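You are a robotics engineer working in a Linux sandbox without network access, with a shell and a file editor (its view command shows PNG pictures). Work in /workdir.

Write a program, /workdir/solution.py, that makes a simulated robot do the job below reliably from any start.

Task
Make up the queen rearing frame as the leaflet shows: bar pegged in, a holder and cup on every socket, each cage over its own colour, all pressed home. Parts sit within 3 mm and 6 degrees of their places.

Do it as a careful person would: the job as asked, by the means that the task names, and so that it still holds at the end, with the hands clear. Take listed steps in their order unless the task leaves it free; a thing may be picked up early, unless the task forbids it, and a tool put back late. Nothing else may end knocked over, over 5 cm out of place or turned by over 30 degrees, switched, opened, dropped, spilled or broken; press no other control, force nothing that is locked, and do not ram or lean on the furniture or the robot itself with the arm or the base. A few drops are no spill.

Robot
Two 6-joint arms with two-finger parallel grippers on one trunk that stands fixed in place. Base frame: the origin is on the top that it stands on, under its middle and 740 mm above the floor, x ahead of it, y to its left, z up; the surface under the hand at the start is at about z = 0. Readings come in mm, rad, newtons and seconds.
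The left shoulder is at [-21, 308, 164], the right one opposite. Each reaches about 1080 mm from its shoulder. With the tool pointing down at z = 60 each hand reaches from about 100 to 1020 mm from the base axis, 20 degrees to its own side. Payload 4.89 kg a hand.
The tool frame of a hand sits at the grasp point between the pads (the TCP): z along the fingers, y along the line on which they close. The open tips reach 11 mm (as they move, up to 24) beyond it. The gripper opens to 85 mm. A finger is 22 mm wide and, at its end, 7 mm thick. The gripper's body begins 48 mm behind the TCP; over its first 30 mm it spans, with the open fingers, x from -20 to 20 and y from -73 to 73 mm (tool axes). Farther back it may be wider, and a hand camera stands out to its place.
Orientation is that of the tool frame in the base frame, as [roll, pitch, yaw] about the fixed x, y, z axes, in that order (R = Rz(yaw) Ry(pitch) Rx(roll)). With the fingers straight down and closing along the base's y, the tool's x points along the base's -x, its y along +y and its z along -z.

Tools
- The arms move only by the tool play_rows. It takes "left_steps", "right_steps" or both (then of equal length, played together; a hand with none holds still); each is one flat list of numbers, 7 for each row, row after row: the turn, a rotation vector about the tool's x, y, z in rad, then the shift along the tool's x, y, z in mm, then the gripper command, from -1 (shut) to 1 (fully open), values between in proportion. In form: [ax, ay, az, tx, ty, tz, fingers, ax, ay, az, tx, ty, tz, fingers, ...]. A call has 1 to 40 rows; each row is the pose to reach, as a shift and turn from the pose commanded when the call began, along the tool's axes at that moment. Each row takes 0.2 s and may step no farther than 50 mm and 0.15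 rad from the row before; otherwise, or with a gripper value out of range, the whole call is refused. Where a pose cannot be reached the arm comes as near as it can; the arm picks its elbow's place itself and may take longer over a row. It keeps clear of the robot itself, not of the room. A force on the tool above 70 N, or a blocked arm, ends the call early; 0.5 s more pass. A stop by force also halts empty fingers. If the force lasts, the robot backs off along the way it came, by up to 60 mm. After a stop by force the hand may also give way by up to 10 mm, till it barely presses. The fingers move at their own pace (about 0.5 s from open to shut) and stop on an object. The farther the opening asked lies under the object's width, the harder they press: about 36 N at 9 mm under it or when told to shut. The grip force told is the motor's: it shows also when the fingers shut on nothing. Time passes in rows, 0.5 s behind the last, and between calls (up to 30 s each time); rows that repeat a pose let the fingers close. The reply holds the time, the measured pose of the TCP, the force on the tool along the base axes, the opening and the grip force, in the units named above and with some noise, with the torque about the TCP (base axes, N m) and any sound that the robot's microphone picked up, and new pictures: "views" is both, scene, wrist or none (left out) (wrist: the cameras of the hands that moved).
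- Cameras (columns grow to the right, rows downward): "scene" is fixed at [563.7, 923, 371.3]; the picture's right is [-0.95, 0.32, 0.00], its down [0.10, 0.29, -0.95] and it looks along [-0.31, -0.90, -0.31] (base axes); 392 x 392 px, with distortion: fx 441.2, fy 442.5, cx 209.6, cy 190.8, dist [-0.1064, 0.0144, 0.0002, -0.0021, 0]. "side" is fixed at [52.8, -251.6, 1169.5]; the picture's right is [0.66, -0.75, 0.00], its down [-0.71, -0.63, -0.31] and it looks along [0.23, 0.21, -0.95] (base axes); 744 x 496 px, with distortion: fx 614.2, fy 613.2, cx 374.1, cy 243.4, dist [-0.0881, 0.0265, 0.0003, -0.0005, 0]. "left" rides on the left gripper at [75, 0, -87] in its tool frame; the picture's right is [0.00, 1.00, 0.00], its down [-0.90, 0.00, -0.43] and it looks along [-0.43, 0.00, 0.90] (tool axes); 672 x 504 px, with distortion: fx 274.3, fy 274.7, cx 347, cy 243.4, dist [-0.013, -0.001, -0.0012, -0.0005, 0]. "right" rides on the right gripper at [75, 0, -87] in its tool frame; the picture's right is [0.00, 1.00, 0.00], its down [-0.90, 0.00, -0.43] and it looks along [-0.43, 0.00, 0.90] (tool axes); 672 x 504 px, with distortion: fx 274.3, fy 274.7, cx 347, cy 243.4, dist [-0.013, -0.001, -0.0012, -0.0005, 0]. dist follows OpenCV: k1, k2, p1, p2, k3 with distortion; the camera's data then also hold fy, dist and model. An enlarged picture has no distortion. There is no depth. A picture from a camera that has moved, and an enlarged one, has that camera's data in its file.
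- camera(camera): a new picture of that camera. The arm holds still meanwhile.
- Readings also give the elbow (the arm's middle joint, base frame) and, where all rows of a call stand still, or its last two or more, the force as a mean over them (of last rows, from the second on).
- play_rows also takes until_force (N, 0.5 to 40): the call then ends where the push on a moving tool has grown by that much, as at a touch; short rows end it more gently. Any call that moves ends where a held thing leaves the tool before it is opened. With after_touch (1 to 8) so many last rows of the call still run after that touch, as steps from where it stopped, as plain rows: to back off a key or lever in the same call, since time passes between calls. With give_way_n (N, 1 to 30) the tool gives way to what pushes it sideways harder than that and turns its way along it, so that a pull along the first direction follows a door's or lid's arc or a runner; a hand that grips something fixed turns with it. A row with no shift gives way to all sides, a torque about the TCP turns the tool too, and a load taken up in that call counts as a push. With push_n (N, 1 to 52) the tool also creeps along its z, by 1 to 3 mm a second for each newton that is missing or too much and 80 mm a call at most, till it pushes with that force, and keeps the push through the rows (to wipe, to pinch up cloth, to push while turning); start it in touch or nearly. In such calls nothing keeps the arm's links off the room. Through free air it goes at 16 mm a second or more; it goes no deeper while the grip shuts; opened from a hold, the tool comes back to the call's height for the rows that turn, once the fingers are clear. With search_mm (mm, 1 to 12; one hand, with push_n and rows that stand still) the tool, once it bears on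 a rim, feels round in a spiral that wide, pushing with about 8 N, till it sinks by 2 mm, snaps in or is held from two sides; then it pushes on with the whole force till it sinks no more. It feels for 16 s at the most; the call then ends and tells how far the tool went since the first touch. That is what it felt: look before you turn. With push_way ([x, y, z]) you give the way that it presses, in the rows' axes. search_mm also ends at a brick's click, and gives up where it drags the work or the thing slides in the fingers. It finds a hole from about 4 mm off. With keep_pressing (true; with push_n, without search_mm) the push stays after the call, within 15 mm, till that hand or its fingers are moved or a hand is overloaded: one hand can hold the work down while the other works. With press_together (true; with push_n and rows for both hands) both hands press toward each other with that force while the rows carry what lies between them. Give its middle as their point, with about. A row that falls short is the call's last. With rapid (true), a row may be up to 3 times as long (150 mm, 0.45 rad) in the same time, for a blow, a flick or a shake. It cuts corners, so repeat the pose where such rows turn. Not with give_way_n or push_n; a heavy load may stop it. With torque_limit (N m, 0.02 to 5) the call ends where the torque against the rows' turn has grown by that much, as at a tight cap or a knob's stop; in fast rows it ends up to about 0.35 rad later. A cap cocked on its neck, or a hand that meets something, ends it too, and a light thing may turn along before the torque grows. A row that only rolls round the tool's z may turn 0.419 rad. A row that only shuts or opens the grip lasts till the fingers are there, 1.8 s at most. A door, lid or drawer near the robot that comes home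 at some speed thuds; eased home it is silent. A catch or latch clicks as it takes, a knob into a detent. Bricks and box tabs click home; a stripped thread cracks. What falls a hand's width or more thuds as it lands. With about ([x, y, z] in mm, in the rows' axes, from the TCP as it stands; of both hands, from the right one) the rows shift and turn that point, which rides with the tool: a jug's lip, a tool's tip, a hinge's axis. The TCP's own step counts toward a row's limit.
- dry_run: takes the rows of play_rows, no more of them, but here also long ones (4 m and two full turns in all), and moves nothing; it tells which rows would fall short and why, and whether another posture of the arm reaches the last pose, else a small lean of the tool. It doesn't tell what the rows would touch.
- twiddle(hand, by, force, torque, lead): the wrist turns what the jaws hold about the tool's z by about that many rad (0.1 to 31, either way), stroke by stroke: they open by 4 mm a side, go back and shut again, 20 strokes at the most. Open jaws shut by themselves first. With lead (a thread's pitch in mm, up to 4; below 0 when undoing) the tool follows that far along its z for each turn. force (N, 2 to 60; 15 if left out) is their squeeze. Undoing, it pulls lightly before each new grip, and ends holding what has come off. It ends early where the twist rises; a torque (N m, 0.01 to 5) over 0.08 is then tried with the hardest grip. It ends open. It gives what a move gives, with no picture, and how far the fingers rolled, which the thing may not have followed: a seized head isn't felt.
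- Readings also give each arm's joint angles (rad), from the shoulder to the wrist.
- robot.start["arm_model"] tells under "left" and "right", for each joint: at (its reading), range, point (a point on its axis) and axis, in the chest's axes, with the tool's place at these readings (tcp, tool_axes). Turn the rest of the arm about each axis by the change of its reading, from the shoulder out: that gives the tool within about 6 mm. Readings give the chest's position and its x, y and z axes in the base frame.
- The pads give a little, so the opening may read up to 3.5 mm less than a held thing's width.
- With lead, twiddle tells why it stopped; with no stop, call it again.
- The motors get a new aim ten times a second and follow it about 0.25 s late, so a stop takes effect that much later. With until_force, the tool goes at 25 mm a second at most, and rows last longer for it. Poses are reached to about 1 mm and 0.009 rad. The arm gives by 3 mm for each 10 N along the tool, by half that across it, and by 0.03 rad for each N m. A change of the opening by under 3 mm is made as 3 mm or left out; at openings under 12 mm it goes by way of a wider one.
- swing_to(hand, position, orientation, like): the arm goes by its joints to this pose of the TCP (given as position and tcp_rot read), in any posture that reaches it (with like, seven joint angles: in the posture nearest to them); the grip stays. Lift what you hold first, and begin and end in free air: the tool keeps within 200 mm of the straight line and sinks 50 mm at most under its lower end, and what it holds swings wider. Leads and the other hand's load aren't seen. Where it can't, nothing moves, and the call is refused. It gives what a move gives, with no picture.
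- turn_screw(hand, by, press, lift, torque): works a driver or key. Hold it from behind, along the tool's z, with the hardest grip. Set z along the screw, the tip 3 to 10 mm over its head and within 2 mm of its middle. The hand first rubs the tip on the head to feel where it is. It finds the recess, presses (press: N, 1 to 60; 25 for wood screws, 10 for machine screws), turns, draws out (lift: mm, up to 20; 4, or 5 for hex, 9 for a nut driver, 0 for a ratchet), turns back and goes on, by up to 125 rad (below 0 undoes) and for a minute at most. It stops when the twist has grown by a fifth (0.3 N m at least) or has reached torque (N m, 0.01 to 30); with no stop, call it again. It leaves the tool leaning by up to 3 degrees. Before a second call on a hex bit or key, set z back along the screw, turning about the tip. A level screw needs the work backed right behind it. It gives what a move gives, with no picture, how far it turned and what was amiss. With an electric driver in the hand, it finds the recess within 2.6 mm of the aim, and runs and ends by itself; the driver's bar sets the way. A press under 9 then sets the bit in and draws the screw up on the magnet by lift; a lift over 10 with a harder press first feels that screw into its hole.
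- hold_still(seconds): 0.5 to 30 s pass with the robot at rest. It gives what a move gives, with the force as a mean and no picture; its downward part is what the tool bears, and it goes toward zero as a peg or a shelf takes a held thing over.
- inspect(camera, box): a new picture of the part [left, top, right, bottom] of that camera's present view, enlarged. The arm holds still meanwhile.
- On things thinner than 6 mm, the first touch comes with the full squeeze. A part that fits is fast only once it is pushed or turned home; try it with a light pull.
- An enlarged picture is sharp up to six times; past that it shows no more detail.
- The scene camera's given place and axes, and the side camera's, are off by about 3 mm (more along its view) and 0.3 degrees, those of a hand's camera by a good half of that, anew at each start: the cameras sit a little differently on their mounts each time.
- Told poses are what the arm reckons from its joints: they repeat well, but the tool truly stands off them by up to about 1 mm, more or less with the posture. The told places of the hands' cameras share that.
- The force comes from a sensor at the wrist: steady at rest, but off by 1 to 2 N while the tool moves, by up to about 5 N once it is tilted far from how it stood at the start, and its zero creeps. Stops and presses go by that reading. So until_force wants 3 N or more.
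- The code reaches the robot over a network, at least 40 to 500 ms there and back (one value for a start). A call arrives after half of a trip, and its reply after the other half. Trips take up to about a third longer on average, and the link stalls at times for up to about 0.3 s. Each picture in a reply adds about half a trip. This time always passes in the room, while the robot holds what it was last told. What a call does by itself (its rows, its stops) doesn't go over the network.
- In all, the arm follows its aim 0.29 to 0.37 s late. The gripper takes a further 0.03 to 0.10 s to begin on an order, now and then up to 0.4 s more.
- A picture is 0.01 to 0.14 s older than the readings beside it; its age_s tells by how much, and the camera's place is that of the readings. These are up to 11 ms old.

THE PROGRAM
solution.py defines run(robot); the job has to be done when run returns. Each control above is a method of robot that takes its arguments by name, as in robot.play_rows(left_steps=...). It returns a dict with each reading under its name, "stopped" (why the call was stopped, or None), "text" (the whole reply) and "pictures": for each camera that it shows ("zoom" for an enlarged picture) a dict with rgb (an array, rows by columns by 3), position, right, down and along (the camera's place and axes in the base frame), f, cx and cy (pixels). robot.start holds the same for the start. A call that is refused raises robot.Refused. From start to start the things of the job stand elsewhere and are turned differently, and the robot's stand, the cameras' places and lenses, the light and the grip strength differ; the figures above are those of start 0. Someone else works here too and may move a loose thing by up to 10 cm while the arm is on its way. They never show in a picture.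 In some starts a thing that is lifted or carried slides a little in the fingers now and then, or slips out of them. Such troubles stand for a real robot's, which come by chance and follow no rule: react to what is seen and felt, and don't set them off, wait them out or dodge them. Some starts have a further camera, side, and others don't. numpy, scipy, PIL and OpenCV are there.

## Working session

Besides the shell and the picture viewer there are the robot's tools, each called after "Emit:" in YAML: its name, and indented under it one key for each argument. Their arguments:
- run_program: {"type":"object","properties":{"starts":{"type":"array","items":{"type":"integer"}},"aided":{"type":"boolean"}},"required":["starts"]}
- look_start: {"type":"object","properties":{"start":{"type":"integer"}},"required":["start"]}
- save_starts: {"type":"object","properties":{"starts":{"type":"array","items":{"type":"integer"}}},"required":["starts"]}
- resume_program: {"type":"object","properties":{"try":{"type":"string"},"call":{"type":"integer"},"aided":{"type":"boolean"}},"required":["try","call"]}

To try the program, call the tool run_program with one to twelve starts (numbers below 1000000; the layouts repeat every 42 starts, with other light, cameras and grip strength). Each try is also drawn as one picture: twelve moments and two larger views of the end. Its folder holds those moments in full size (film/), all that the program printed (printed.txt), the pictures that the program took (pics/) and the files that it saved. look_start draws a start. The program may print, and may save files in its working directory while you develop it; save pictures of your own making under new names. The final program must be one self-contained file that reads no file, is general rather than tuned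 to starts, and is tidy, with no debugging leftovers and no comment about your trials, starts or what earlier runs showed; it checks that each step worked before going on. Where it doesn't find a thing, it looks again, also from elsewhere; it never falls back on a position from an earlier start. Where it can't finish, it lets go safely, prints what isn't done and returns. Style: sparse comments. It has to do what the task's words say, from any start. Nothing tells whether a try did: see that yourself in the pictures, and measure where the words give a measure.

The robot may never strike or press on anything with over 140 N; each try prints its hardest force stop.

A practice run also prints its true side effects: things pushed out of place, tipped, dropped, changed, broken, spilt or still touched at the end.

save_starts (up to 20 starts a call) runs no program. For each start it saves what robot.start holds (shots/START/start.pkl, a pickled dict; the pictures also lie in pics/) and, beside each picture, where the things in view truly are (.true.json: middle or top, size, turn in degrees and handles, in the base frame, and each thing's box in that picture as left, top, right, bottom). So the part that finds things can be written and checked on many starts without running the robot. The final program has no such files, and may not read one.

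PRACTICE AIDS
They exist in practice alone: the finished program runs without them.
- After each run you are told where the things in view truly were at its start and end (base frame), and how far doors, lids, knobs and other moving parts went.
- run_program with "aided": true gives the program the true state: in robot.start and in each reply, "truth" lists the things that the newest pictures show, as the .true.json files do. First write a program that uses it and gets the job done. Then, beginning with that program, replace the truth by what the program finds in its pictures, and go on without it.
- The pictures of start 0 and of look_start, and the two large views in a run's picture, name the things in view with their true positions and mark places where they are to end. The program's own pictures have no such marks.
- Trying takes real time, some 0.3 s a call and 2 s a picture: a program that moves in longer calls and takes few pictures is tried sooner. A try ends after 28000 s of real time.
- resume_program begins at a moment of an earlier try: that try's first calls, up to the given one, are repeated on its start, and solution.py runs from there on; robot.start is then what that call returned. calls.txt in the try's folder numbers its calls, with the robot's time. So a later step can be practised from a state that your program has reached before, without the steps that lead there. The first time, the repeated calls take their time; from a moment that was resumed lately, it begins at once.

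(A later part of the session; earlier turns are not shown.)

```bash
cd /workdir && cat src/60_sight.py; cat dev/log.py dev/lib.py dev/show.py
```

```text
SURVEY = (470, 60, 0), (330, 90, -0.45), (400, 310, -0.45), (470, 310, 0), (470, 560, 0), (400, 560, -0.45)
SURE = 0.3  # the share of a thing's edges that must be found


class Sight:
    """Looks at the table with the hands' cameras, and keeps the scene up to date."""

    def __init__(self, scene, hands):
        self.scene, self.hands, self.surveys = scene, hands, 0

    def look(self, point, slant, span, azimuth=None, distance=185.0, hands=None):
        """A picture of the point from free air, by whichever hand gets there; None if neither does."""
        hands = hands or sorted(self.hands, key=lambda hand: norm(point[:2] - hand.foot) + 120 * hand.parked)
        for hand in (hand for hand in hands for _ in range(2)):
            T = hand.viewpoint(point, slant, azimuth, distance)
            if T is not None:
                try:
                    hand.other.park()
                    hand.travel(T)
                    return hand.view(point, span)
                except Setback as trouble:
                    log("   look failed", trouble)
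        log("   no look at", point)
        return None

    def sweep(self):
        """Pictures of the whole table, from other places each time, with the hand that took each."""
        shift, yaw = vec(*((0, 0, 0), (-40, -70, -30), (-90, 50, 0))[self.surveys % 3]), (0, -1.4, 1.4)[self.surveys % 3]
        self.surveys += 1
        for hand in self.hands:
            hand.other.park()
            for x, y, lean in SURVEY:
                try:
                    place = (vec(x, y, 310) + shift) * (1, hand.side, 1)
                    hand.travel(pose(place, turn(yaw * hand.side * Z) @ turn(-lean * Y) @ DOWN), 85)
                except Setback as trouble:
                    log("   survey pose failed", x, y, trouble)
                    continue
                height, width = hand.lens["rgb"].shape[:2]
                yield hand, hand.view()
                yield hand, hand.view(box=(0.22 * width, 0, 0.82 * width, 0.6 * height))

    def survey(self):
        """Finds the bench, the frame and every loose part."""
        scene, taken = self.scene, list(self.sweep())
        views, first = [view for _, view in taken], scene.frame is None
        if first and scene.find_bench(views[::2]) < 0.15:
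            scene.bench = None
            raise Setback("the mats are not to be seen")
        overview = Overview(scene, views)
        T, share = overview.find_frame()
        log("survey: frame", T[:3, 3], share)
        if share < SURE:
            raise Setback("the frame is not to be seen")
        scene.move_frame(T)
        if first:
            try:
                for hand in sorted(self.hands, key=lambda hand: hand.parked):
                    self.calibrate(hand)
            except Setback:
                scene.frame = None
                raise
            for hand, view in taken:
                view.remount(hand.mount)
            log("bench", scene.fit_bench(views), scene.bench[:3, 3])
        else:
            self.check_frame()
        self.take_stock(overview)

    def calibrate(self, hand):
        """Finds the camera's true place on the hand, and the frame's, from pictures of the posts."""
        scene = self.scene
        F = scene.frame if scene.frame[1, 0] * hand.side > 0 else scene.frame @ FLIP
        looks = (-1, 0, 1.57), (-1, 0.6, np.pi), (1, 0.6, 0.5), (1, 0, -1.57), (1, 0.6, -1.2), (1, 0.6, np.pi)
        views = [self.look(carry(F, (end * HOLE_X, 0, 60)), slant, 120, bearing(F[:3, 0]) + azimuth, hands=[hand])
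                 for end, slant, azimuth in looks]
        views = [view for view in views if view]
        (F, mount), share = best_of(calibrate(FRAME, F, views, pose(by)) for by in (0 * X, 3 * X, -3 * X, 3 * Y, -3 * Y))
        log("calibrate", hand.name, len(views), F[:3, 3], mount[:3, 3], share)
        if share < 0.5 or len(views) < 4:
            raise Setback(f"the {hand.name} camera's pictures of the frame do not agree")
        hand.mount = mount
        for view in views:
            view.remount(mount)
        F = max(F, F @ FLIP, key=lambda T: edge_share(SLOT_EDGES, T, views))
        log("   slots", edge_share(SLOT_EDGES, F, views), edge_share(SLOT_EDGES, F @ FLIP, views))
        scene.move_frame(pose(F[:3, 3] * (1, 1, 0), turn(bearing(F[:3, 0]) * Z)))

    def fit_frame(self, views, kinds, spread):
        """The frame's pose as these pictures show it, if it stands within about spread of where it was."""
        shape, frame = self.scene.assembly(*kinds), self.scene.frame
        slack = slack_of([spread * X, spread * Y, 0.5 * Z], [spread / 150 * Z])
        starts = [0 * X] + [spread * way for way in (X, -X, Y, -Y)] * (spread > 2)
        T, share = best_of(fit_edges(shape, frame @ pose(by), views, slack, max(spread, 1.5), frame) for by in starts)
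        log("    frame", T[:3, 3] - frame[:3, 3], round(wrap(bearing(T[:3, 0]) - bearing(frame[:3, 0])) * 57.3, 2), round(share, 2))
        if share < SURE:
            raise FrameLost("the frame is not where it was")
        self.scene.move_frame(shifted(T, -T[2, 3] * Z))
        return T

    def check_frame(self):
        ends = carry(self.scene.frame, [(-HOLE_X, 0, 60), (HOLE_X, 0, 60)])
        views = [self.look(end, 0.3, 160) for end in ends]
        self.fit_frame([view for view in views if view], ["frame"], 4.0)

    def take_stock(self, overview):
        """Makes out the things in the overview that are not known yet."""
        scene = self.scene
        if not any(part.kind == "bar" for part in scene.parts):
            T, share = overview.find_bar()
            log("bar", T[:3, 3], T[:3, 2], share)
            if share > SURE:
                scene.parts.append(Part("bar", T))
        scene.patches = overview.patches()
        while scene.patches:
            hand = min(self.hands, key=lambda hand: hand.parked)
            self.make_out(min(scene.patches, key=lambda patch: norm(patch.middle - hand.T[:3, 3]) - 2 * hand.side * patch.middle[1]))
        keep(scene)

    def make_out(self, patch):
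        scene = self.scene
        views = [self.look(patch.middle, slant, 140) for slant in (0, 0.6)]
        scene.patches.remove(patch)
        closeup = Closeup(scene, [view for view in views if view], patch.middle)
        within = 12 + 0.3 * norm(patch.points - patch.middle, axis=1).max()
        kinds, least = TINTS[patch.tint]
        fits = [(kind, *closeup.make_out(kind, patch.tint, patch.middle, within)) for kind in kinds if closeup.views]
        log("  patch", patch.tint, patch.middle[:2].round(), len(patch.points), [(f[0], round(float(f[2]), 2), round(float(f[3]), 2)) for f in fits])
        fits = [(share * np.sqrt(area), kind, T) for kind, T, share, cover, area in fits if share > SURE and cover > 0.3]
        if fits:
            _, kind, T = max(fits, key=lambda fit: fit[0])
            part = Part(kind, T, patch.tint if kind == "cage" else None)
            log("     ->", part, part.middle, T[:3, 2])
            scene.parts.append(part)
            balls = placed(T, part.balls())
            rest = patch.points[norm(patch.points[:, None, :2] - balls[:, :2], axis=2).min(1) > RADIUS[kind] + 6]
            if len(rest) * Overview.CELL ** 2 > least:
                scene.patches.append(Patch(patch.tint, rest))

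    def rescan(self, point):
        """Takes stock anew round a point."""
        view = self.look(point * (1, 1, 0), 0, 340, distance=290)
        if view:
            for part in self.scene.loose():
                if view.shows(part.middle[None], 40)[0] and fit_part(part.kind, part.T, [view], shift=(1, 1, 0.5), angle=0.03)[1] < SURE:
                    log("   gone", part, part.middle)
                    self.scene.forget(part)
            self.take_stock(Overview(self.scene, [view, min(self.hands, key=lambda hand: hand.parked).view()]))

    def follow(self, hand, part):
        """Corrects a loose part's pose from the hand that hovers over it. Tells whether it lies as was thought."""
        kind, before = part.kind, part.T
        view = hand.view(part.middle, LENGTH.get(kind, 220) + 35)
        slack = slack_of([2 * X, 2 * Y, 0.3 * Z], [0.08 * Z, 0.01 * X, 0.01 * Y])
        T, share = fit_edges(part.shape, before, [view], slack, 1.5)
        log("    follow", carry(T, (0, 0, 10)) - carry(before, (0, 0, 10)), round(apart(T, before)[1] * 57.3, 1), round(share, 2))
        if share < SURE:
            raise PartLost(part)
        part.T = T
        return apart(T, before)[0] < 3 and apart(T, before)[1] < 0.12

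    def in_hand(self, hand, view):
        """Corrects the held part's pose in the fingers. Gives how far it has slid."""
        part, T, across = hand.held, hand.T @ hand.hold, hand.T[:3, 1]
        down = unit(across * across[2] - Z)
        pivot = carry(inverse(hand.hold), (0, 0, tip_reach(hand.width) - 6))
        tight = slack_of([down, 0.5 * np.cross(across, down), 0.3 * across], [0.03 * across])
        fit = fit_edges(part.shape, T, [view], tight, 1.5, pivot=pivot)
        starts = [turned(shifted(T, drop * down), angle * across, carry(T, pivot)) for drop in (0, 3, 6) for angle in (0, 0.15, -0.15)]
        slid = best_of(fit_edges(part.shape, S, [view], 4 * tight, 2.0, pivot=pivot) for S in starts)
        log("    in hand", *[(carry(inverse(hand.T), carry(S, pivot)) - carry(hand.hold, pivot), round(rotvec(S @ inverse(T)) @ across * 57.3, 1), round(float(q), 2)) for S, q in (fit, slid)])
        S, share = slid if slid[1] > fit[1] + 0.1 else fit
        if share < 0.25:
            raise Setback(f"the {part} has moved in the fingers")
        hand.hold = inverse(hand.T) @ S
        view.blinds.append((part.shape, S))
        return norm(ends(part.kind, S) - ends(part.kind, T), axis=1).max()

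    def stands(self, seat, view, frame):
        """How far the seat's part stands short of home in this picture, or None if it is not seen there."""
        home, out = frame @ seat.T, frame[:3, :3] @ seat.out
        aside = axes_along(out, X + 0.3 * Y).T[:2]
        slack = slack_of([3 * out, *0.7 * aside], 0.03 * aside)
        view.blinds.append((self.scene.assembly(without=seat), frame))
        T, share = best_of(fit_edges(SHAPES[seat.kind], shifted(home, d * out), [view], slack, 1.5) for d in (0, 2.5, 5))
        view.blinds.pop()
        off, tilt = T[:3, 3] - home[:3, 3], between(T[:3, 2], home[:3, 2])
        log("    stands", off, round(tilt * 57.3, 1), round(share, 2))
        return off @ out if share > SURE and norm(off - off @ out * out) < 2.5 and tilt < 0.12 else None
import pickle,time,sys,traceback
np.set_printoptions(precision=1,suppress=True,linewidth=220,legacy='1.25')
_clock=[0,0]; _views=[]; _f=open('log.txt','w'); _kept=[]
def log(*a):
    print('%4d'%_clock[0],*[('%.2f'%x if isinstance(x,float) else x) for x in a],file=_f,flush=True)
def keep(sc):
    _kept.append(dict(clock=_clock[0],bench=sc.bench,frame=sc.frame,parts=[(p.kind,p.T,p.colour,sc.seats.index(p.seat) if p.seat else None) for p in sc.parts])); pickle.dump(_kept,open('scenes.pkl','wb'))
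_call=Hand.call
def _c(self,control,**k):
    r=_call(self,control,**k); _clock[0]=r.get('clock',_clock[0]); _clock[1]+=1
    if r.get('heard') and r['heard']!='snap': log('      HEARD',r['heard'])
    return r
Hand.call=_c
_view=Hand.view
def _rec(self,*a,**k):
    v=_view(self,*a,**k); by=sys._getframe(1).f_code.co_name
    _views.append(dict(told=v.told,f=v.f,centre=v.centre,tool=v.tool,mount=self.mount,w=self.width,hand=self.name,q={self.name:self.q,self.other.name:self.other.q},by=by,clock=_clock[0],call=_clock[1],frame=self.scene.frame,
        held=self.held and (self.held.kind,self.hold),seated=[i for i,s in enumerate(self.scene.seats) if s.part]))
    pickle.dump(_views,open('views.pkl','wb')); v.number=len(_views)-1
    if by not in('sweep',): log('        view',v.number,by,'call',_clock[1])
    return v
Hand.view=_rec
_run=run
def run(robot):
    try: _run(robot)
    except BaseException: log(traceback.format_exc()); raise
    finally:
        import resource; log('cpu',time.process_time(),'MB',resource.getrusage(0).ru_maxrss//1024)
import glob,pickle,json,os,sys
def log(*a): pass
def keep(*a): pass
for _f in sorted(glob.glob('/workdir/src/*.py')): exec(compile(open(_f).read(),_f,'exec'))
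np.set_printoptions(precision=2,suppress=True,linewidth=180)
def overlay(view,items,gam=0.75,up=1):
    im=((view.rgb[:,:,::-1]/255.)**gam*255).astype('u1').copy()
    if up!=1: im=cv2.resize(im,None,fx=up,fy=up,interpolation=cv2.INTER_CUBIC)
    for sh,T in items:
        _,px,n,_=view.edges(sh,T)
        if not len(px): continue
        off,st=view.nearest_edges(px,n,2.0)
        for p,o,s in zip(px,off,st):
            p=(p+0.5)*up-0.5
            cv2.circle(im,(int(p[0]*8),int(p[1]*8)),8,(0,255,0) if s>0.3 and abs(o)<1.5 else (255,0,255),-1,cv2.LINE_AA,3)
    return im
def tile(ims,cols,out,w=None):
    if w: ims=[cv2.resize(i,(w,int(i.shape[0]*w/i.shape[1])),interpolation=cv2.INTER_AREA) for i in ims]
    h=max(i.shape[0] for i in ims); w=max(i.shape[1] for i in ims)
    ims=[np.pad(i,((0,h-i.shape[0]),(0,w-i.shape[1]),(0,0))) for i in ims]
    while len(ims)%cols: ims.append(ims[0]*0)
    cv2.imwrite(out,np.vstack([np.hstack(ims[i:i+cols]) for i in range(0,len(ims),cols)]))
def label(im,t,y=16):
    cv2.putText(im,str(t),(4,y),0,0.55,(0,0,0),3); cv2.putText(im,str(t),(4,y),0,0.55,(0,255,255),1); return im
NOMINAL=pose((74.5,0,-88.5),axes_along(vec(-0.4305,0,0.9026),vec(-0.9,0,-0.43)))
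def pview(f):
    p=pickle.load(open(f,'rb')); v=View(p); v.tool=v.told@inverse(NOMINAL); return v
def lview(f):
    d=pickle.load(open(f,'rb'))
    t=d['told']; v=View(dict(rgb=d['rgb'],f=d['f'],cx=d['centre'][0],cy=d['centre'][1],position=t[:3,3],along=t[:3,2],down=t[:3,1]),d['tool'],d.get('mount',np.eye(4)),[(hand_shape(d.get('w',85)),d['tool'])])
    v.meta=d; return v
def jview(f):
    d=json.load(open(f[:-4]+'.json')); d['rgb']=cv2.imread(f)[:,:,::-1].copy(); v=View(d); v.tool=v.told@inverse(NOMINAL); return v
def load_views(run,which=None,by=None):
    log=pickle.load(open(f'{run}/views.pkl','rb')); files=sorted(glob.glob(f'{run}/pics/*.json'),key=lambda f:int(os.path.basename(f).split('_')[0]))
    js=[json.load(open(f)) for f in files]; out=[]; k=0
    for i,m in enumerate(log):
        j=k
        while j<len(js) and not (norm(np.subtract(js[j]['position'],m['told'][:3,3]))<0.06 and abs(js[j]['f']-m['f'])<0.06 and abs(js[j]['cx']-m['centre'][0])<0.06): j+=1
        if j==len(js): out.append(None); continue
        k=j+1
        if (which is not None and i not in which) or (by and m['by'] not in by): out.append(None); continue
        d=dict(js[j]); d['rgb']=cv2.imread(files[j][:-5]+'.png')[:,:,::-1].copy()
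        v=View(d,m['tool'],m['mount'],[(hand_shape(m['w']),m['tool'])]); v.robot=np.vstack(LIMB[m['hand']].balls(m['q'][m['hand']])[:2]+LIMB[OTHER[m['hand']]].balls(m['q'][OTHER[m['hand']]])+[rod((0,0,20),(-100,0,500),48)]); v.meta=m; v.number=i; v.file=files[j]; out.append(v)
    return [v for v in out if v is not None]
def truth_of(start):
    th={}
    for f in glob.glob(f'/workdir/shots/{start%42 if start>43 else start}/pics/*.true.json'):
        for t in json.load(open(f))['things']: th[(t['name'],tuple(t['centre']))]=t
    return list(th.values())

START=pickle.load(open('/workdir/shots/0/start.pkl','rb'))
LIMB={n:Limb(START['arm_model'][n],vec(*START['chest position'])) for n in('left','right')}; OTHER={'left':'right','right':'left'}
def chart_image(ov):
    ov.chart=Chart(*ov.corners,1.5); a,b=0,1e-9
    for v in ov.views:
        w=ov.chart.weight(v,ov.scene.ground(v),ov.z)[...,None]; a=a+w*ov.chart.warp(v,v.rgb,ov.z); b=b+w
    return (a/b).astype('u1')[:,:,::-1].copy()
def draw_on(chart,im,hulls,col):
    for h in hulls: cv2.polylines(im,[cv2.convexHull((((h[:,:2]-chart.low)/chart.cell)[:,::-1]*8).astype('i4'))],True,col,1,cv2.LINE_AA,3)
class FakeRobot:
    start=START
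    def camera(self,camera): return {'pictures':START['pictures']}
def fake_hands(sc):
    L,R=Hand(FakeRobot(),'left',sc),Hand(FakeRobot(),'right',sc); L.other,R.other=R,L
    for H in(L,R): H.q=H.home; H.T=H.limb.tool(H.home)
    return L,R
def seat_all(sc,n):
    for s in sc.seats[:n]:
        s.part=Part(s.kind,np.eye(4),s.colour); s.part.seat=s; sc.parts.append(s.part)
    sc.move_frame(sc.frame)
def scene_at(run,v):
    S=pickle.load(open(run+'/scenes.pkl','rb')); s=[k for k in S if k['clock']<=v.meta['clock']] or S[:1]; s=s[-1]
    sc=Scene(); sc.bench=s['bench']; sc.frame=v.meta['frame']; sc.parts=[Part(k,T,c) for k,T,c,seat in s['parts'] if seat is None]
    for i in v.meta['seated']: p=Part(sc.seats[i].kind,np.eye(4),sc.seats[i].colour); sc.parts.append(p); sc.fill(sc.seats[i],p)
    return sc
def show(run,ns,out='tmp/a.png',cols=2,w=560,plain=False):
    ims=[]
    for v in load_views(run,ns):
        m=v.meta; sc=scene_at(run,v); items=[(sc.assembly('frame','bar','holder','cup','cage'),sc.frame)]
        held=[(SHAPES[m['held'][0]],v.tool@m['held'][1])] if m['held'] else []
        items+=[(p.shape,p.T) for p in sc.loose()] if not held else []
        ims.append(label(overlay(v,[] if plain else items+held,0.6),v.number))
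    tile(ims,cols,out,w)
import sys; sys.path.insert(0,'/workdir/dev')
from lib import *
run=glob.glob('/workdir/runs/'+sys.argv[1]+'*')[0]; a=[x for x in sys.argv[2:] if x!='p']; ns=[int(x) for x in a]
show(run,ns,cols=2 if len(ns)<5 else 3,w=560 if len(ns)<5 else 420,plain='p' in sys.argv)
```

```bash
cd /workdir && cat src/70_job.py
```

```text
SQUEEZE = {"bar": 12, "peg": 12, "holder": 12, "cup": 4, "cage": 4}
LIMIT_IN_FINGERS = {"bar": 6, "holder": 24, "cup": 7, "cage": 7}
TRIES = 9


class Job:
    """Fills the seats in the leaflet's order, and looks again whenever a step goes wrong."""

    def __init__(self, robot):
        self.scene = Scene()
        self.hands = left, right = [Hand(robot, name, self.scene) for name in ("left", "right")]
        left.other, right.other = right, left
        self.sight = Sight(self.scene, self.hands)

    def work(self):
        self.survey()
        for _ in range(3):
            while seat := self.next_seat():
                seat.tries += 1
                log("SEAT", seat.name, seat.tries)
                try:
                    self.serve(seat)
                except Setback as trouble:
                    print(f"{seat.name}: {trouble}; looking again")
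                    log("SETBACK", trouble)
                    self.recover(trouble)
            if self.inspect():
                return

    def next_seat(self):
        for seat in self.scene.seats:
            if not seat.part and seat.tries < TRIES and (seat.needs is None or seat.needs.part):
                return seat
        return None

    def survey(self):
        for left in range(3, -1, -1):
            try:
                return self.sight.survey()
            except Setback as trouble:
                log("SURVEY SETBACK", trouble)
                if not left:
                    raise

    def serve(self, seat):
        """Puts a part in the seat, or else moves one to where it can be taken for that."""
        wanted = lambda: [part for part in self.scene.loose() if (part.kind, part.colour) == (seat.kind, seat.colour)]
        if not wanted():
            self.survey()
        parts = sorted(wanted(), key=lambda part: 300 * part.troubles + norm(part.middle - self.scene.frame[:3, 3]))
        if not parts:
            raise Setback("no such part is to be seen")
        for part in parts:
            if part.troubles < 2 and (plan := Planner(self.scene, part).direct(self.hands, seat)):
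                self.pick(*plan, part)
                return self.fit(plan[0], seat)
        for part in parts:
            if plan := Planner(self.scene, part).staging(self.hands, seat):
                hand, grasp, goal = plan
                log("   staging to", goal[:3, 3], goal[:3, 2])
                self.pick(hand, grasp, part)
                return self.set_down(hand, Planner(self.scene, part).placing(hand, grasp.hold, grasp.width, goal)[1])
        for part in parts:
            self.scene.forget(part)
        for hand in self.hands:
            hand.barred.clear()
        raise Setback("the part lies where the fingers cannot take it")

    def pick(self, hand, grasp, part):
        log("   pick", part, part.middle, part.T[:3, 2], hand.name, "tool", grasp.T[:3, 2], "hold", grasp.hold[:3, 2], grasp.hold[:3, 3], "open", grasp.opening - grasp.width, "short", grasp.short)
        part.troubles += 1
        on_part = inverse(part.T) @ grasp.T
        hand.other.park()
        hand.travel(shifted(grasp.T, 60 * grasp.up), grasp.opening)
        for height in (14, 0):
            if not self.sight.follow(hand, part):
                raise Setback(f"the {part} lies a little differently")
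            grasp.T = part.T @ on_part
            hand.approach(shifted(grasp.T, height * grasp.up), 8 if height else 2)
        miss = carry(inverse(hand.T), grasp.T[:3, 3]) * (1, 0, 1)
        hand.rest(max(grasp.width - SQUEEZE[part.kind], 0))
        hand.rest()
        log("    grip", miss, hand.width, hand.force)
        if abs(hand.width - grasp.width + 0.3) > 2:
            hand.rest(grasp.opening)
            raise PartLost(part)
        hand.held, hand.hold, hand.grasp = part, shifted(grasp.hold, miss), grasp
        if hand.line(shifted(hand.T, 70 * grasp.up), 20):
            raise Setback(f"the {part} does not come up")

    def let_go(self, hand):
        part, hand.held = hand.held, None
        part.T = hand.T @ hand.hold
        hand.rest(hand.grasp.width + 2 * LEEWAY)
        hand.line(shifted(hand.T, 55 * unit(Z - hand.T[:3, 1] * hand.T[2, 1])), 12)
        return part

    def set_down(self, hand, T):
        """Lays the held part down with the tool at T, and finds how it has come to lie."""
        hand.travel(shifted(T, 50 * Z))
        hand.line(shifted(T, 10 * Z), 8, until_force=5)
        zero = hand.rest()
        hand.push(-Z, hand.T[2, 3] - T[2, 3] + 1.5, 2.0, zero, 2.0)
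        part = self.let_go(hand)
        self.scene.forget(part)
        self.sight.rescan(part.middle)

    def fit(self, hand, seat):
        """Brings the held part to its seat, puts it in and presses it home."""
        scene, part = self.scene, hand.held
        target = self.aim(hand, seat)
        hand.snapped = False
        {"bar": self.lower_bar, "peg": self.slide_peg}.get(seat.kind, self.plug_in)(hand, seat, target)
        scene.fill(seat, self.let_go(hand))
        try:
            self.confirm(seat) if seat.kind == "peg" else self.press(hand, seat)
        except Setback:
            if seat.part:
                self.confirm(seat)
            raise

    def aim(self, hand, seat):
        """Hovers high over the seat and checks the hold. Gives the pose on the frame that the part is to take."""
        scene, part = self.scene, hand.held
        for _ in range(3):
            _, T = Planner(scene, part).seating(hand, hand.hold, hand.grasp, seat)
            if T is None:
                break
            target, frame = inverse(scene.frame) @ T @ hand.hold, scene.frame
            hand.travel(shifted(self.tool_for(hand, frame, target, seat, seat.depth + 5), 45 * Z))
            view = hand.view(carry(hand.T @ hand.hold, (0, 0, LENGTH.get(part.kind, 0) / 2)), LENGTH.get(part.kind, 300) + 35)
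            slid = self.sight.in_hand(hand, view)
            view = hand.view(carry(frame @ seat.T, (0, 0, 0)), 330 if seat.kind == "bar" else 200)
            view.blinds.append((part.shape, hand.T @ hand.hold))
            self.sight.fit_frame([view], ["frame", "bar"], 3.0)
            if slid < 1.5 and apart(frame, scene.frame)[0] < 4:
                return target
        raise Setback(f"the {part} sits badly in the fingers")

    def tool_for(self, hand, frame, target, seat, short):
        return frame @ shifted(target, (short - hand.grasp.short) * seat.out) @ inverse(hand.hold)

    def sight_in(self, hand, seat):
        """Looks at the held part and its seat together. Gives the frame's pose as this hand sees it."""
        span = {"bar": 330, "peg": 120, "cage": 130}.get(seat.kind, 90)
        view = hand.view(carry(hand.T @ hand.hold, (0, 0, LENGTH.get(seat.kind, 0) / 4)), span)
        self.sight.in_hand(hand, view)
        return self.sight.fit_frame([view], ["frame"] if seat.kind in ("bar", "peg") else ["bar", "holder", "cup"], 1.0)

    def lower_bar(self, hand, seat, target):
        """The bar is as long as its gap, so one end goes in first and is set against its wall before the other follows."""
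        def path(frame, x, z, tilt):
            end = carry(target, (132, 0, 0))
            return frame @ shifted(turned(target, tilt * Y, end), vec(x, 0, z - SLOT_FLOOR)) @ inverse(hand.hold)

        hand.approach(path(self.scene.frame, -2.5, POST_TOP + 5, 0.05), 8)
        frame = self.sight_in(hand, seat)
        hand.approach(path(frame, -2.5, POST_TOP + 3, 0.05))
        zero = hand.rest()
        try:
            for x, tilt in ((-2.5, 0.05), (1.5, 0.05), (1.5, 0), (0.9, 0)):
                if hand.line(path(frame, x, 72, tilt), 1.5, until_force=9):
                    raise Setback("the bar catches on a post")
                log("      bar", hand.rest() - zero, hand.T[:3, 3] - path(frame, x, 72, tilt)[:3, 3])
            home = path(frame, 0.9, SLOT_FLOOR, 0)
            place, _ = hand.push(-Z, hand.T[2, 3] - home[2, 3] + 1, LIMIT_IN_FINGERS["bar"], zero, 4.0)
            if place[2] - home[2, 3] > 5:
                raise Setback("the bar sticks in the slots")
        except Setback:
            hand.line(shifted(hand.T, 45 * Z), 8)
            raise

    def slide_peg(self, hand, seat, target):
        """The frame slides at a light push, so the peg goes in by short steps and its way is judged from pictures."""
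        frame, short = self.scene.frame, seat.depth + 4
        hand.approach(self.tool_for(hand, frame, target, seat, short), 8)
        frame, lifts = self.sight_in(hand, seat), [0, 1.2, -1.2, 0]
        for _ in range(9):
            out = frame[:3, :3] @ seat.out
            hand.approach(shifted(self.tool_for(hand, frame, target, seat, short), lifts[0] * Z * (short > seat.depth)), 3)
            zero = hand.rest() if short > seat.depth else zero
            hand.push(-out, short + 1.2, 2.2, zero, 3.5)
            frame = self.sight_in(hand, seat)
            short = (hand.T[:3, 3] - self.tool_for(hand, frame, target, seat, 0)[:3, 3]) @ out
            log("    peg short", short)
            if short < 1.0:
                return
            if short > seat.depth - 3:
                short, lifts = seat.depth + 4, lifts[1:]
                if not lifts:
                    break
        hand.line(shifted(hand.T, (seat.depth + 8) * out), 4)
        raise Setback("the peg does not go through its holes")

    def plug_in(self, hand, seat, target):
        """Sets a holder, cup or cage on its mate, and tries a little to the sides if it stands on the rim."""
        frame, short = self.scene.frame, hand.grasp.short
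        hand.approach(self.tool_for(hand, frame, target, seat, seat.depth + 5), 8)
        for ahead, aside in (0, 0), (1.6, 0), (-1.6, 0), (0, 1.6), (0, -1.6):
            frame = self.sight_in(hand, seat)
            sideways = hand.T[:3, 1] * (1, 1, 0)
            home = shifted(self.tool_for(hand, frame, target, seat, 0), aside * sideways + ahead * np.cross(sideways, Z))
            hand.approach(shifted(home, (seat.depth + 2.5) * Z))
            zero = hand.rest()
            if seat.depth > 10 and not hand.line(shifted(home, 6 * Z), 2.5, until_force=5):
                hand.rest()
            place, load = hand.push(-Z, hand.T[2, 3] - home[2, 3] - short + 0.5, LIMIT_IN_FINGERS[seat.kind], zero)
            log("    plug", place - home[:3, 3], load)
            if hand.snapped or place[2] - home[2, 3] < 4.5:
                return
            hand.line(shifted(home, (seat.depth + 5) * Z), 5)
        raise Setback(f"the {hand.held} does not go in")

    def press(self, hand, seat):
        """Presses a part home with the shut fingertips, which also tells its height."""
        part, snapped = seat.part, hand.snapped
        top = seat.T @ pose((0, 0, LENGTH.get(part.kind, SOCKET_TOP)))
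        planner = Planner(self.scene, part)
        for hand in hand, hand.other:
            T = planner.pressing(hand, (self.scene.frame @ top)[:3, 3])
            if T is not None:
                break
        else:
            raise Setback("there is no room to press")
        on_frame = inverse(self.scene.frame) @ T
        hand.other.park()
        hand.travel(shifted(T, 40 * Z), 0)
        view = hand.view(part.middle, 330 if part.kind == "bar" else LENGTH[part.kind] + 90)
        frame = self.sight.fit_frame([view], ["frame"] if part.kind == "bar" else ["bar"], 2.1 if part.kind == "bar" else 1.0)
        if self.sight.stands(seat, view, frame) is None:
            self.confirm(seat)
            hand.other.park()
            hand.travel(shifted(T, 40 * Z), 0)
        T = frame @ on_frame
        hand.approach(shifted(T, 8 * Z), 8)
        zero = hand.rest()
        for limit in (12,) if part.kind == "bar" else (48, 58):
            hand.snapped = snapped
            place, load = hand.push(-Z, hand.T[2, 3] - T[2, 3] + 3, limit, zero, 4.0)
            height, snapped = place[2] - T[2, 3], hand.snapped
            log("    PRESS", part.kind, round(height, 1), round(load, 1), "snap" * snapped)
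            if snapped or load < 5 or part.kind == "cup" and height < 1.5:
                break
        hand.line(shifted(T, 40 * Z), 12)
        if load < 5 or height > 2.2:
            self.unseat(seat)
            raise Setback(f"the {part} is not home")

    def confirm(self, seat):
        """Checks a filled seat from two sides, and frees it if its part is not there."""
        across = bearing(self.scene.frame[:3, 1])
        looks = ((0.0, None), (0.6, across)) if seat.kind == "peg" else ((0.8, across), (0.5, across + np.pi))
        for slant, azimuth in looks:
            view = self.sight.look(seat.part.middle, slant, LENGTH.get(seat.kind, 220) + 80, azimuth)
            if view:
                frame = self.sight.fit_frame([view], ["frame"] if seat.kind in ("bar", "peg") else ["frame", "bar"], 2.1)
                if self.sight.stands(seat, view, frame) is not None:
                    return
        part = seat.part
        self.unseat(seat)
        raise Setback(f"the {part} is not in its place")

    def unseat(self, seat):
        part = seat.part
        self.scene.forget(part)
        self.sight.rescan(part.middle)

    def inspect(self):
        """Looks the finished frame over. Tells whether all that was put in is still in place."""
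        good = True
        for seat in self.scene.seats:
            if seat.part and seat.kind in ("peg", "cage"):
                try:
                    self.confirm(seat)
                except Setback as trouble:
                    print(f"{seat.name}: {trouble}; looking again")
                    self.recover(trouble)
                    good = False
        return good

    def recover(self, trouble):
        """Gets the hands clear and empty, and brings the scene up to date."""
        for _ in range(3):
            try:
                for hand in self.hands:
                    self.clear(hand)
                if isinstance(trouble, PartLost) and trouble.part in self.scene.parts:
                    self.scene.forget(trouble.part)
                    self.sight.rescan(trouble.part.middle)
                elif isinstance(trouble, FrameLost):
                    self.survey()
                return
            except Setback as more:
                log("RECOVERY SETBACK", more)
                trouble = more if isinstance(more, FrameLost) else trouble

    def clear(self, hand):
        part, where = hand.held, hand.T[:3, 3]
        if part and hand.width < hand.grasp.width - 2.5:
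            hand.held = None
            self.scene.forget(part)
        if hand.travel_room(hand.q, self.scene.obstacles(without=[hand.held]), hand.other.q) < 15 and hand.T[2, 3] < 200:
            hand.line(shifted(hand.T, 55 * Z), 10, until_force=15)
        if hand.held:
            self.set_down(hand, hand.grasp.T)
        elif part:
            self.sight.rescan(where)

    def leave(self):
        """Lays down what is still held, parks the arms and tells what is not done."""
        for step in (self.clear, Hand.park, Hand.park):
            for hand in self.hands:
                try:
                    step(hand)
                except Setback as trouble:
                    print(trouble)
        missing = [seat.name for seat in self.scene.seats if not seat.part]
        print("Not done: " + ", ".join(missing) if missing else "The frame is made up.")


def run(robot):
    job = Job(robot)
    try:
        job.work()
    except Setback as trouble:
        print(f"Giving up: {trouble}")
    job.leave()
```

```bash
cd /workdir && grep -v "^ *[0-9]* *view" runs/025_start0/log.txt | cut -c1-190 | head -230
```

```text
  39 survey: frame [426.2  25.1   0. ] 0.75
  77 calibrate right 6 [425.7  26.5   0.2] [ 0.4 -0.3 -0.9] 0.78
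  77    slots 0.60 0.10
 118 calibrate left 6 [426.3  26.   -0.2] [ 0.3  0.2 -1.1] 0.79
 118    slots 0.58 0.11
 118 bench 0.56 [380.   29.5   0. ]
 118 bar [465.2 334.3   7.6] [ 0. -0.  1.] 0.72
 131   patch orange [370. 399.] 294 [('cup', 0.28, 0.93), ('peg', 0.68, 0.6)]
 131      -> peg [362.7 399.2  14.8] [ 1.   0.1 -0. ]
 138   patch white [298. 411.] 138 [('holder', 0.91, 0.77), ('cage', 0.0, 0.0)]
 138      -> holder [298.3 412.   16.2] [-0.1 -1.   0. ]
 157   patch white [  4. 520.] 37 [('holder', 0.0, 0.0), ('cage', 0.0, 0.0)]
 164   patch white [180. 407.] 122 [('holder', 0.82, 0.79), ('cage', 0.0, 0.0)]
 164      -> holder [178.2 407.4   7.6] [0.4 0.9 0. ]
 174   patch white [291. 255.] 103 [('holder', 0.92, 0.93), ('cage', 0.0, 0.0)]
 174      -> holder [293.5 257.2  16.2] [-1.  -0.2  0. ]
 180   patch white [219. 229.] 91 [('holder', 0.9, 0.84), ('cage', 0.0, 0.0)]
 180      -> holder [219.2 231.6   7.6] [ 0.1 -1.   0. ]
 189   patch orange [353. 214.] 276 [('cup', 0.29, 0.99), ('peg', 0.69, 0.86)]
 189      -> peg [358.9 217.4  14.8] [-0.9 -0.4 -0. ]
 196   patch white [268. 166.] 104 [('holder', 0.86, 0.8), ('cage', 0.0, 0.0)]
 196      -> holder [270.  167.7   7.6] [-0.9  0.4  0. ]
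 209   patch green [ 354. -105.] 736 [('cage', 0.58, 0.86)]
 209      -> green cage [ 352.8 -104.6   15. ] [ 0.6 -0.8  0.1]
 223   patch yellow [ 224. -427.] 830 [('cage', 0.68, 0.9)]
 223      -> yellow cage [ 222.9 -427.5   11.4] [ 0.8 -0.6  0. ]
 231   patch orange [ 497. -372.] 88 [('cup', 0.78, 0.82), ('peg', 0.0, 0.0)]
 231      -> cup [ 494.9 -371.1   16.7] [ 0. -0.  1.]
 237   patch orange [ 420. -333.] 79 [('cup', 0.83, 0.86), ('peg', 0.0, 0.0)]
 237      -> cup [ 418.2 -332.6   16.6] [-0.  0.  1.]
 243   patch orange [ 398. -286.] 63 [('cup', 0.77, 0.86), ('peg', 0.0, 0.0)]
 243      -> cup [ 396.9 -286.9   16.2] [0. 0. 1.]
 249   patch orange [ 364. -284.] 42 [('cup', 0.85, 0.84), ('peg', 0.0, 0.0)]
 249      -> cup [ 363.4 -284.8   16. ] [-0.  0.  1.]
 256   patch blue [ 352. -240.] 761 [('cage', 0.73, 0.94)]
 256      -> blue cage [ 351.6 -241.6   18.6] [ 0.1  1.  -0. ]
 264   patch white [ 500. -257.] 776 [('holder', 0.35, 0.72), ('cage', 0.74, 0.9)]
 264      -> white cage [ 497.7 -258.    19.5] [-0.2  1.   0. ]
 272   patch red [ 498. -167.] 746 [('cage', 0.61, 0.86)]
 272      -> red cage [ 501.3 -166.2   19.3] [-1.   0.2  0. ]
 279   patch orange [ 338. -169.] 74 [('cup', 0.87, 0.94), ('peg', 0.0, 0.0)]
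 279      -> cup [ 338.6 -168.7   16.3] [0. 0. 1.]
 279 SEAT the bar 1
 279     plan cost 2.30
 279    pick bar [465.3 334.3  18.6] [ 0. -0.  1.] left tool [-0.  0. -1.] hold [-0. -0. -1.] [-2.5  0.  25.8] open 9.00 short 0
 288     follow [0.1 0.7 0. ] 0.30 0.75
 294     follow [-0.1 -0.1 -0.1] 0.20 0.76
 303     grip [-0.4  0.   0.4] 19.90 [-0.8  0.1  0.4]
 308     in hand (array([ 0.2,  0. , -0. ]), 0.2, 0.74) (array([ 0.2,  0. , -0. ]), 0.2, 0.74)
 308     frame [ 2.3 -0.1  0. ] 0.49 0.76
 315     in hand (array([-0.1, -0. ,  0.2]), -0.2, 0.74) (array([-0.1, -0. ,  0.2]), -0.1, 0.74)
 315     frame [-0.3 -0.1 -0. ] -0.22 0.39
 326       bar [-2.8  0.7  4. ] [-0.4  0.   0.8]
 329       bar [-3.5  3.2  1.3] [ 0.4  0.8 -0.9]
 333       bar [-0.6  0.4  0.6] [ 0.3  0.  -0.1]
 335       bar [-0.6  0.4  0.7] [ 0.2 -0.6 -0.1]
 335       push 22.90 [-0.6  0.4  0.7] 19.90 
 337       push 18.80 [-0.7  0.5  0.9] 19.90 
 339       push 14.80 [-0.4  0.   0.6] 19.90 
 340       push 11.40 [-1.  -0.1  0.3] 19.90 
 342       push 7.30 [-0.4 -0.2  0.9] 19.90 
 344       push 3.00 [-0.7 -0.1  0.9] 19.90 
 345       push 0.10 [-1.  -0.2  3.5] 19.90 
 352     frame [ 0.2 -0.   0.1] 0.27 0.98
 352     stands [-0.2 -1.2 -0.6] 0.20 0.82
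 359       push 11.00 [0. 0. 0.] 0.00 
 361       push 7.00 [ 0.  -1.   0.6] 0.00 
 363       push 3.10 [-0.2 -1.   0.4] 0.00 
 364       push 3.00 [-1.8  0.3  7.8] 0.00 
 366       push 2.90 [ 0.  -0.2 12.3] 0.00 
 368     PRESS bar -0.10 12.30 
 370 SEAT the peg at the white end 1
 370     plan cost 1.50
 370    pick peg [358.9 217.4  14.8] [-0.9 -0.4 -0. ] left tool [-0.  0. -1.] hold [ 1.  0. -0.] [-55.5  -0.   20. ] open 9.00 short 0
 373     follow [-0.3  0.  -0.1] 0.50 0.65
 379     follow [ 0.2  0.2 -0. ] 0.40 0.71
 388     grip [0.  0.  0.1] 14.00 [-1.1  0.5  0.3]
 392     in hand (array([-0.1, -0.1, -0.1]), -0.2, 0.69) (array([-2.8, -0.1,  3.5]), -1.7, 0.71)
 392     frame [-0.4 -1.2 -0.1] 0.17 0.66
 398     in hand (array([-0.1, -0.5, -0.8]), 1.2, 0.7) (array([-2.3, -0.6,  3.4]), -1.5, 0.77)
 398     frame [-0.2 -0.2 -0. ] 0.07 0.00
 398 SETBACK the frame is not where it was
 408       push 12.00 [0. 0. 0.] 14.00 
 410       push 10.00 [ 0.2 -0.2  0.4] 14.00 
 412       push 7.60 [-0.5  0.5  0.5] 14.00 
 413       push 5.90 [-0.   0.5  0.9] 14.00 
 415       push 3.90 [-0.3  0.4  0.9] 14.00 
 417       push 1.70 [-0.6 -0.2  1.2] 14.00 
 418       push 1.70 [-0.6 -0.4  4.2] 14.00 
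 431   patch orange [353. 215.] 245 [('cup', 0.23, 0.95), ('peg', 0.73, 0.87)]
 431      -> peg [358.8 217.5  14.4] [-0.9 -0.4 -0. ]
 440   patch white [495. -79.] 52 [('holder', 0.0, 0.0), ('cage', 0.0, 0.0)]
 485 survey: frame [427.8  24.6   0. ] 0.79
 505     frame [-0.1  0.4  0.5] -0.08 0.85
 512   patch white [ 490. -111.] 331 [('holder', 0.08, 0.07), ('cage', 0.0, 0.0)]
 528   patch white [502.  96.] 48 [('holder', 0.0, 0.0), ('cage', 0.0, 0.0)]
 528 SEAT the peg at the white end 2
 528     plan cost 1.50
 528    pick peg [358.8 217.5  14.4] [-0.9 -0.4 -0. ] left tool [ 0.  0. -1.] hold [ 1. -0. -0.] [-55.5   0.   20. ] open 9.00 short 0
 536     follow [-0.2 -0.3 -0.1] 0.20 0.67
 539     follow [0.2 0.3 0. ] 0.30 0.71
 548     grip [ 0.3 -0.   0.5] 14.00 [-1.   0.5  0.5]
 552     in hand (array([-0.1, -0. , -0.1]), -0.2, 0.69) (array([-2.4, -0.1,  2.9]), -1.4, 0.75)
 552     frame [ 0.4 -0.5 -0.1] 0.18 0.62
 558     in hand (array([0. , 0. , 0.3]), -0.1, 0.77) (array([-2. , -0. ,  2.9]), -1.4, 0.82)
 558     frame [-0.2  0.1 -0. ] 0.05 0.00
 558 SETBACK the frame is not where it was
 568       push 12.10 [0. 0. 0.] 14.00 
 570       push 10.10 [ 0.  -0.1  0.2] 14.00 
 572       push 8.00 [-0.  -0.2 -0.6] 14.00 
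 573       push 5.80 [ 0.1 -0.1 -0.5] 14.00 
 575       push 3.80 [ 0.4 -0.  -0.6] 14.00 
 577       push 2.20 [ 0.   0.1 -0.4] 14.00 
 578       push 2.20 [-1.4  0.2  5.1] 14.00 
 591   patch orange [353. 215.] 247 [('cup', 0.25, 0.93), ('peg', 0.66, 0.88)]
 591      -> peg [358.8 217.6  14. ] [-0.9 -0.4 -0. ]
 600   patch white [495. -78.] 53 [('holder', 0.0, 0.0), ('cage', 0.0, 0.0)]
 641 survey: frame [427.9  24.7   0. ] 0.63
 661     frame [-0.2  0.2  0.5] 0.17 0.85
 661 SEAT the peg at the white end 3
 661     plan cost 1.50
 661    pick peg [358.8 217.6  14. ] [-0.9 -0.4 -0. ] left tool [ 0. -0. -1.] hold [ 1. -0. -0.] [-55.5   0.   20. ] open 9.00 short 0
 673     follow [-0.2  0.2  0.3] 0.60 0.73
 679     follow [-0.1 -0.   0. ] 0.30 0.73
 688     grip [ 0.  -0.   0.7] 14.00 [-0.3 -0.7 -0.2]
 691     in hand (array([-0.1, -0. , -0.2]), -0.0, 0.7) (array([-2.3, -0.1,  2.7]), -1.2, 0.75)
 691     frame [ 0.5 -0.1 -0.1] 0.37 0.60
 698     in hand (array([-0.1,  0. , -0. ]), 0.0, 0.76) (array([-2.3,  0. ,  2.9]), -1.2, 0.81)
 698     frame [-0.1 -0.2 -0. ] 0.04 0.00
 698 SETBACK the frame is not where it was
 708       push 11.80 [0. 0. 0.] 14.00 
 710       push 9.40 [ 0.   0.6 -0.2] 14.00 
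 711       push 7.80 [ 0.6  0.7 -0.2] 14.00 
 713       push 5.80 [-0.4  0.6 -0.5] 14.00 
 715       push 3.90 [ 0.1  0.3 -0.1] 14.00 
 717       push 2.10 [-0.1  0.7  0.4] 14.00 
 718       push 2.10 [-1.5  0.8  6.3] 14.00 
 731   patch orange [353. 215.] 245 [('cup', 0.23, 0.94), ('peg', 0.74, 0.86)]
 731      -> peg [358.5 218.1  14.7] [-0.9 -0.4 -0. ]
 770 survey: frame [427.6  24.3   0. ] 0.73
 789     frame [0.1 0.6 0.4] -0.07 0.89
 797   patch white [ 484. -110.] 67 [('holder', 0.05, 0.05), ('cage', 0.0, 0.0)]
 815   patch white [  2. 520.] 45 [('holder', 0.0, 0.0), ('cage', 0.0, 0.0)]
 815 SEAT the peg at the white end 4
 815     plan cost 1.00
 815    pick peg [358.5 218.1  14.7] [-0.9 -0.4 -0. ] left tool [ 0. -0. -1.] hold [ 1. -0. -0.] [-55.5  -0.   19. ] open 9.00 short 0
 828     follow [-0.1  0.   0.2] 0.40 0.70
 834     follow [ 0.1 -0.1 -0. ] 0.30 0.71
 843     grip [-0.1  0.  -1.2] 14.00 [-0.8 -0.6  0.9]
 847     in hand (array([-0.1, -0.1,  0.1]), 0.1, 0.65) (array([-3.4, -0.1,  4.2]), -1.7, 0.71)
 847     frame [ 0.4  0.2 -0.1] 0.22 0.65
 853     in hand (array([-0.2, -0.1, -0.4]), 0.0, 0.65) (array([-3.5, -0.1,  3.6]), -1.8, 0.77)
 853     frame [-0.1 -0.4 -0. ] 0.03 0.00
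 853 SETBACK the frame is not where it was
 863       push 11.60 [0. 0. 0.] 14.00 
 865       push 9.50 [ 0.4 -0.2  0.2] 14.00 
 867       push 7.40 [ 0.  -0.6 -0.2] 14.00 
 868       push 5.50 [-0.4 -0.4 -0.3] 14.00 
 870       push 3.70 [-0.6 -0.5 -0.1] 14.00 
 872       push 1.70 [-0.7 -0.4 -0.6] 14.00 
 874       push 1.10 [-1.8 -0.1  3.4] 14.00 
 886   patch orange [354. 215.] 246 [('cup', 0.2, 0.99), ('peg', 0.75, 0.87)]
 886      -> peg [359.4 217.7  15.3] [-0.9 -0.4  0. ]
 931 survey: frame [427.9  24.7   0. ] 0.77
 952     frame [-0.1  0.2  0.5] -0.14 0.86
 959   patch white [ 491. -111.] 291 [('holder', 0.06, 0.1), ('cage', 0.0, 0.0)]
 975   patch white [502.  96.] 53 [('holder', 0.0, 0.0), ('cage', 0.0, 0.0)]
 975 SEAT the peg at the white end 5
 975     plan cost 1.00
 975    pick peg [359.4 217.7  15.3] [-0.9 -0.4  0. ] left tool [-0. -0. -1.] hold [ 1. -0. -0.] [-55.5   0.   18. ] open 9.00 short 0
 982     follow [ 0.1 -0.2 -0.2] 0.20 0.67
 988     follow [-0.2  0.3  0.2] 0.20 0.64
 997     grip [0.2 0.  0.5] 14.00 [-1.3  0.   0. ]
1000     in hand (array([0.2, 0.1, 0.4]), -0.3, 0.65) (array([-2.3,  0.2,  5. ]), -3.2, 0.69)
1000     frame [ 0.3  0.5 -0.1] 0.28 0.64
1007     in hand (array([ 0.1, -0.2, -0. ]), 0.1, 0.71) (array([-2. , -0.3,  4. ]), -2.6, 0.73)
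1007     frame [-0.2 -0.6 -0.1] 0.09 0.00
1007 SETBACK the frame is not where it was
1017       push 11.10 [0. 0. 0.] 14.00 
1019       push 9.00 [-0.3 -0.1  0.1] 14.00 
1020       push 6.90 [ 0.1  0.6 -0.3] 14.00 
1022       push 5.20 [-0.4 -0.1 -0.4] 14.00 
1024       push 3.20 [ 0.1 -0.2  0.5] 14.00 
1025       push 2.00 [-0.2 -0.7  1.9] 14.00 
1027       push 1.90 [-1.3 -0.6  6.2] 14.00 
1040   patch orange [353. 214.] 242 [('cup', 0.21, 0.93), ('peg', 0.74, 0.86)]
1040      -> peg [359.3 217.6  15.1] [-0.9 -0.4  0. ]
1082 survey: frame [427.9  24.5   0. ] 0.61
1102     frame [-0.2  0.6  0.5] 0.37 0.90
1102 SEAT the peg at the white end 6
1102     plan cost 1.00
1102    pick peg [359.3 217.6  15.1] [-0.9 -0.4  0. ] left tool [-0. -0. -1.] hold [ 1.  0. -0.] [-55.5  -0.   19. ] open 9.00 short 0
1114     follow [-0.4 -0.1  0.5] 0.80 0.63
1120     follow [ 0.3  0.  -0.4] 0.60 0.67
1129     grip [ 0.5  0.  -0. ] 14.00 [-1.3  0.2  0.2]
1133     in hand (array([-0.1,  0.1, -0.5]), -0.1, 0.67) (array([-2.8,  0.2,  4.3]), -3.1, 0.68)
1133     frame [ 0.4 -0.5 -0.1] 0.04 0.66
1140     in hand (array([ 0.2, -0.1,  0.3]), -0.1, 0.8) (array([-2. , -0.1,  4.5]), -2.9, 0.82)
1140     frame [-0.3 -0.1 -0.1] 0.11 0.00
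1140 SETBACK the frame is not where it was
1150       push 12.10 [0. 0. 0.] 14.00 
1151       push 9.90 [-0.5 -0.4 -0.2] 14.00 
1153       push 7.80 [-0.4  0.2  0.7] 14.00 
1155       push 6.00 [-0.4 -0.1  0.6] 14.00 
1156       push 3.80 [-0.4 -0.4  0.2] 14.00 
1158       push 1.50 [ 0.1 -0.1  0.4] 14.00 
1160       push 1.30 [-1.5  0.4  5.8] 14.00 
1172   patch orange [352. 213.] 244 [('cup', 0.22, 0.94), ('peg', 0.73, 0.86)]
1172      -> peg [357.7 216.5  15.2] [-0.9 -0.4  0. ]
1181   patch white [494. -79.] 34 [('holder', 0.0, 0.0), ('cage', 0.0, 0.0)]
1220 survey: frame [427.6  24.5   0. ] 0.72
1239     frame [-0.1  0.5  0.5] -0.08 0.84
1246   patch white [ 486. -111.] 96 [('holder', 0.08, 0.04), ('cage', 0.0, 0.0)]
1246 SEAT the peg at the white end 7
1246     plan cost 1.00
1246    pick peg [357.7 216.5  15.2] [-0.9 -0.4  0. ] left tool [-0. -0. -1.] hold [ 1. -0. -0.] [-55.5   0.   19. ] open 9.00 short 0
1257     follow [-0.1 -0.3 -0. ] 0.10 0.67
1263     follow [0.1 0.3 0.2] 0.20 0.68
1272     grip [ 0.3 -0.   0.2] 14.00 [-1.5 -0.2 -0.1]
1275     in hand (array([0. , 0.1, 0.1]), -0.5, 0.74) (array([-2.4,  0.1,  4.6]), -3.3, 0.76)
1275     frame [ 0.4 -0.6  0.1] -0.41 0.68
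1282     in hand (array([-0.1, -0.1, -0.1]), -0.0, 0.8) (array([-2.5, -0.1,  4.4]), -2.9, 0.81)
1282     frame [-0.2 -0.4 -0. ] 0.09 0.00
1282 SETBACK the frame is not where it was
1292       push 11.70 [0. 0. 0.] 14.00 
1294       push 9.30 [-0.1 -0.1  0. ] 14.00 
1295       push 7.20 [-0.1  0.1  0.3] 14.00 
1297       push 5.10 [ 0.6  0.8 -0.2] 14.00 
1299       push 3.70 [-0.7  1.   2.7] 14.00 
1311   patch orange [352. 213.] 245 [('cup', 0.22, 0.98), ('peg', 0.75, 0.86)]
```

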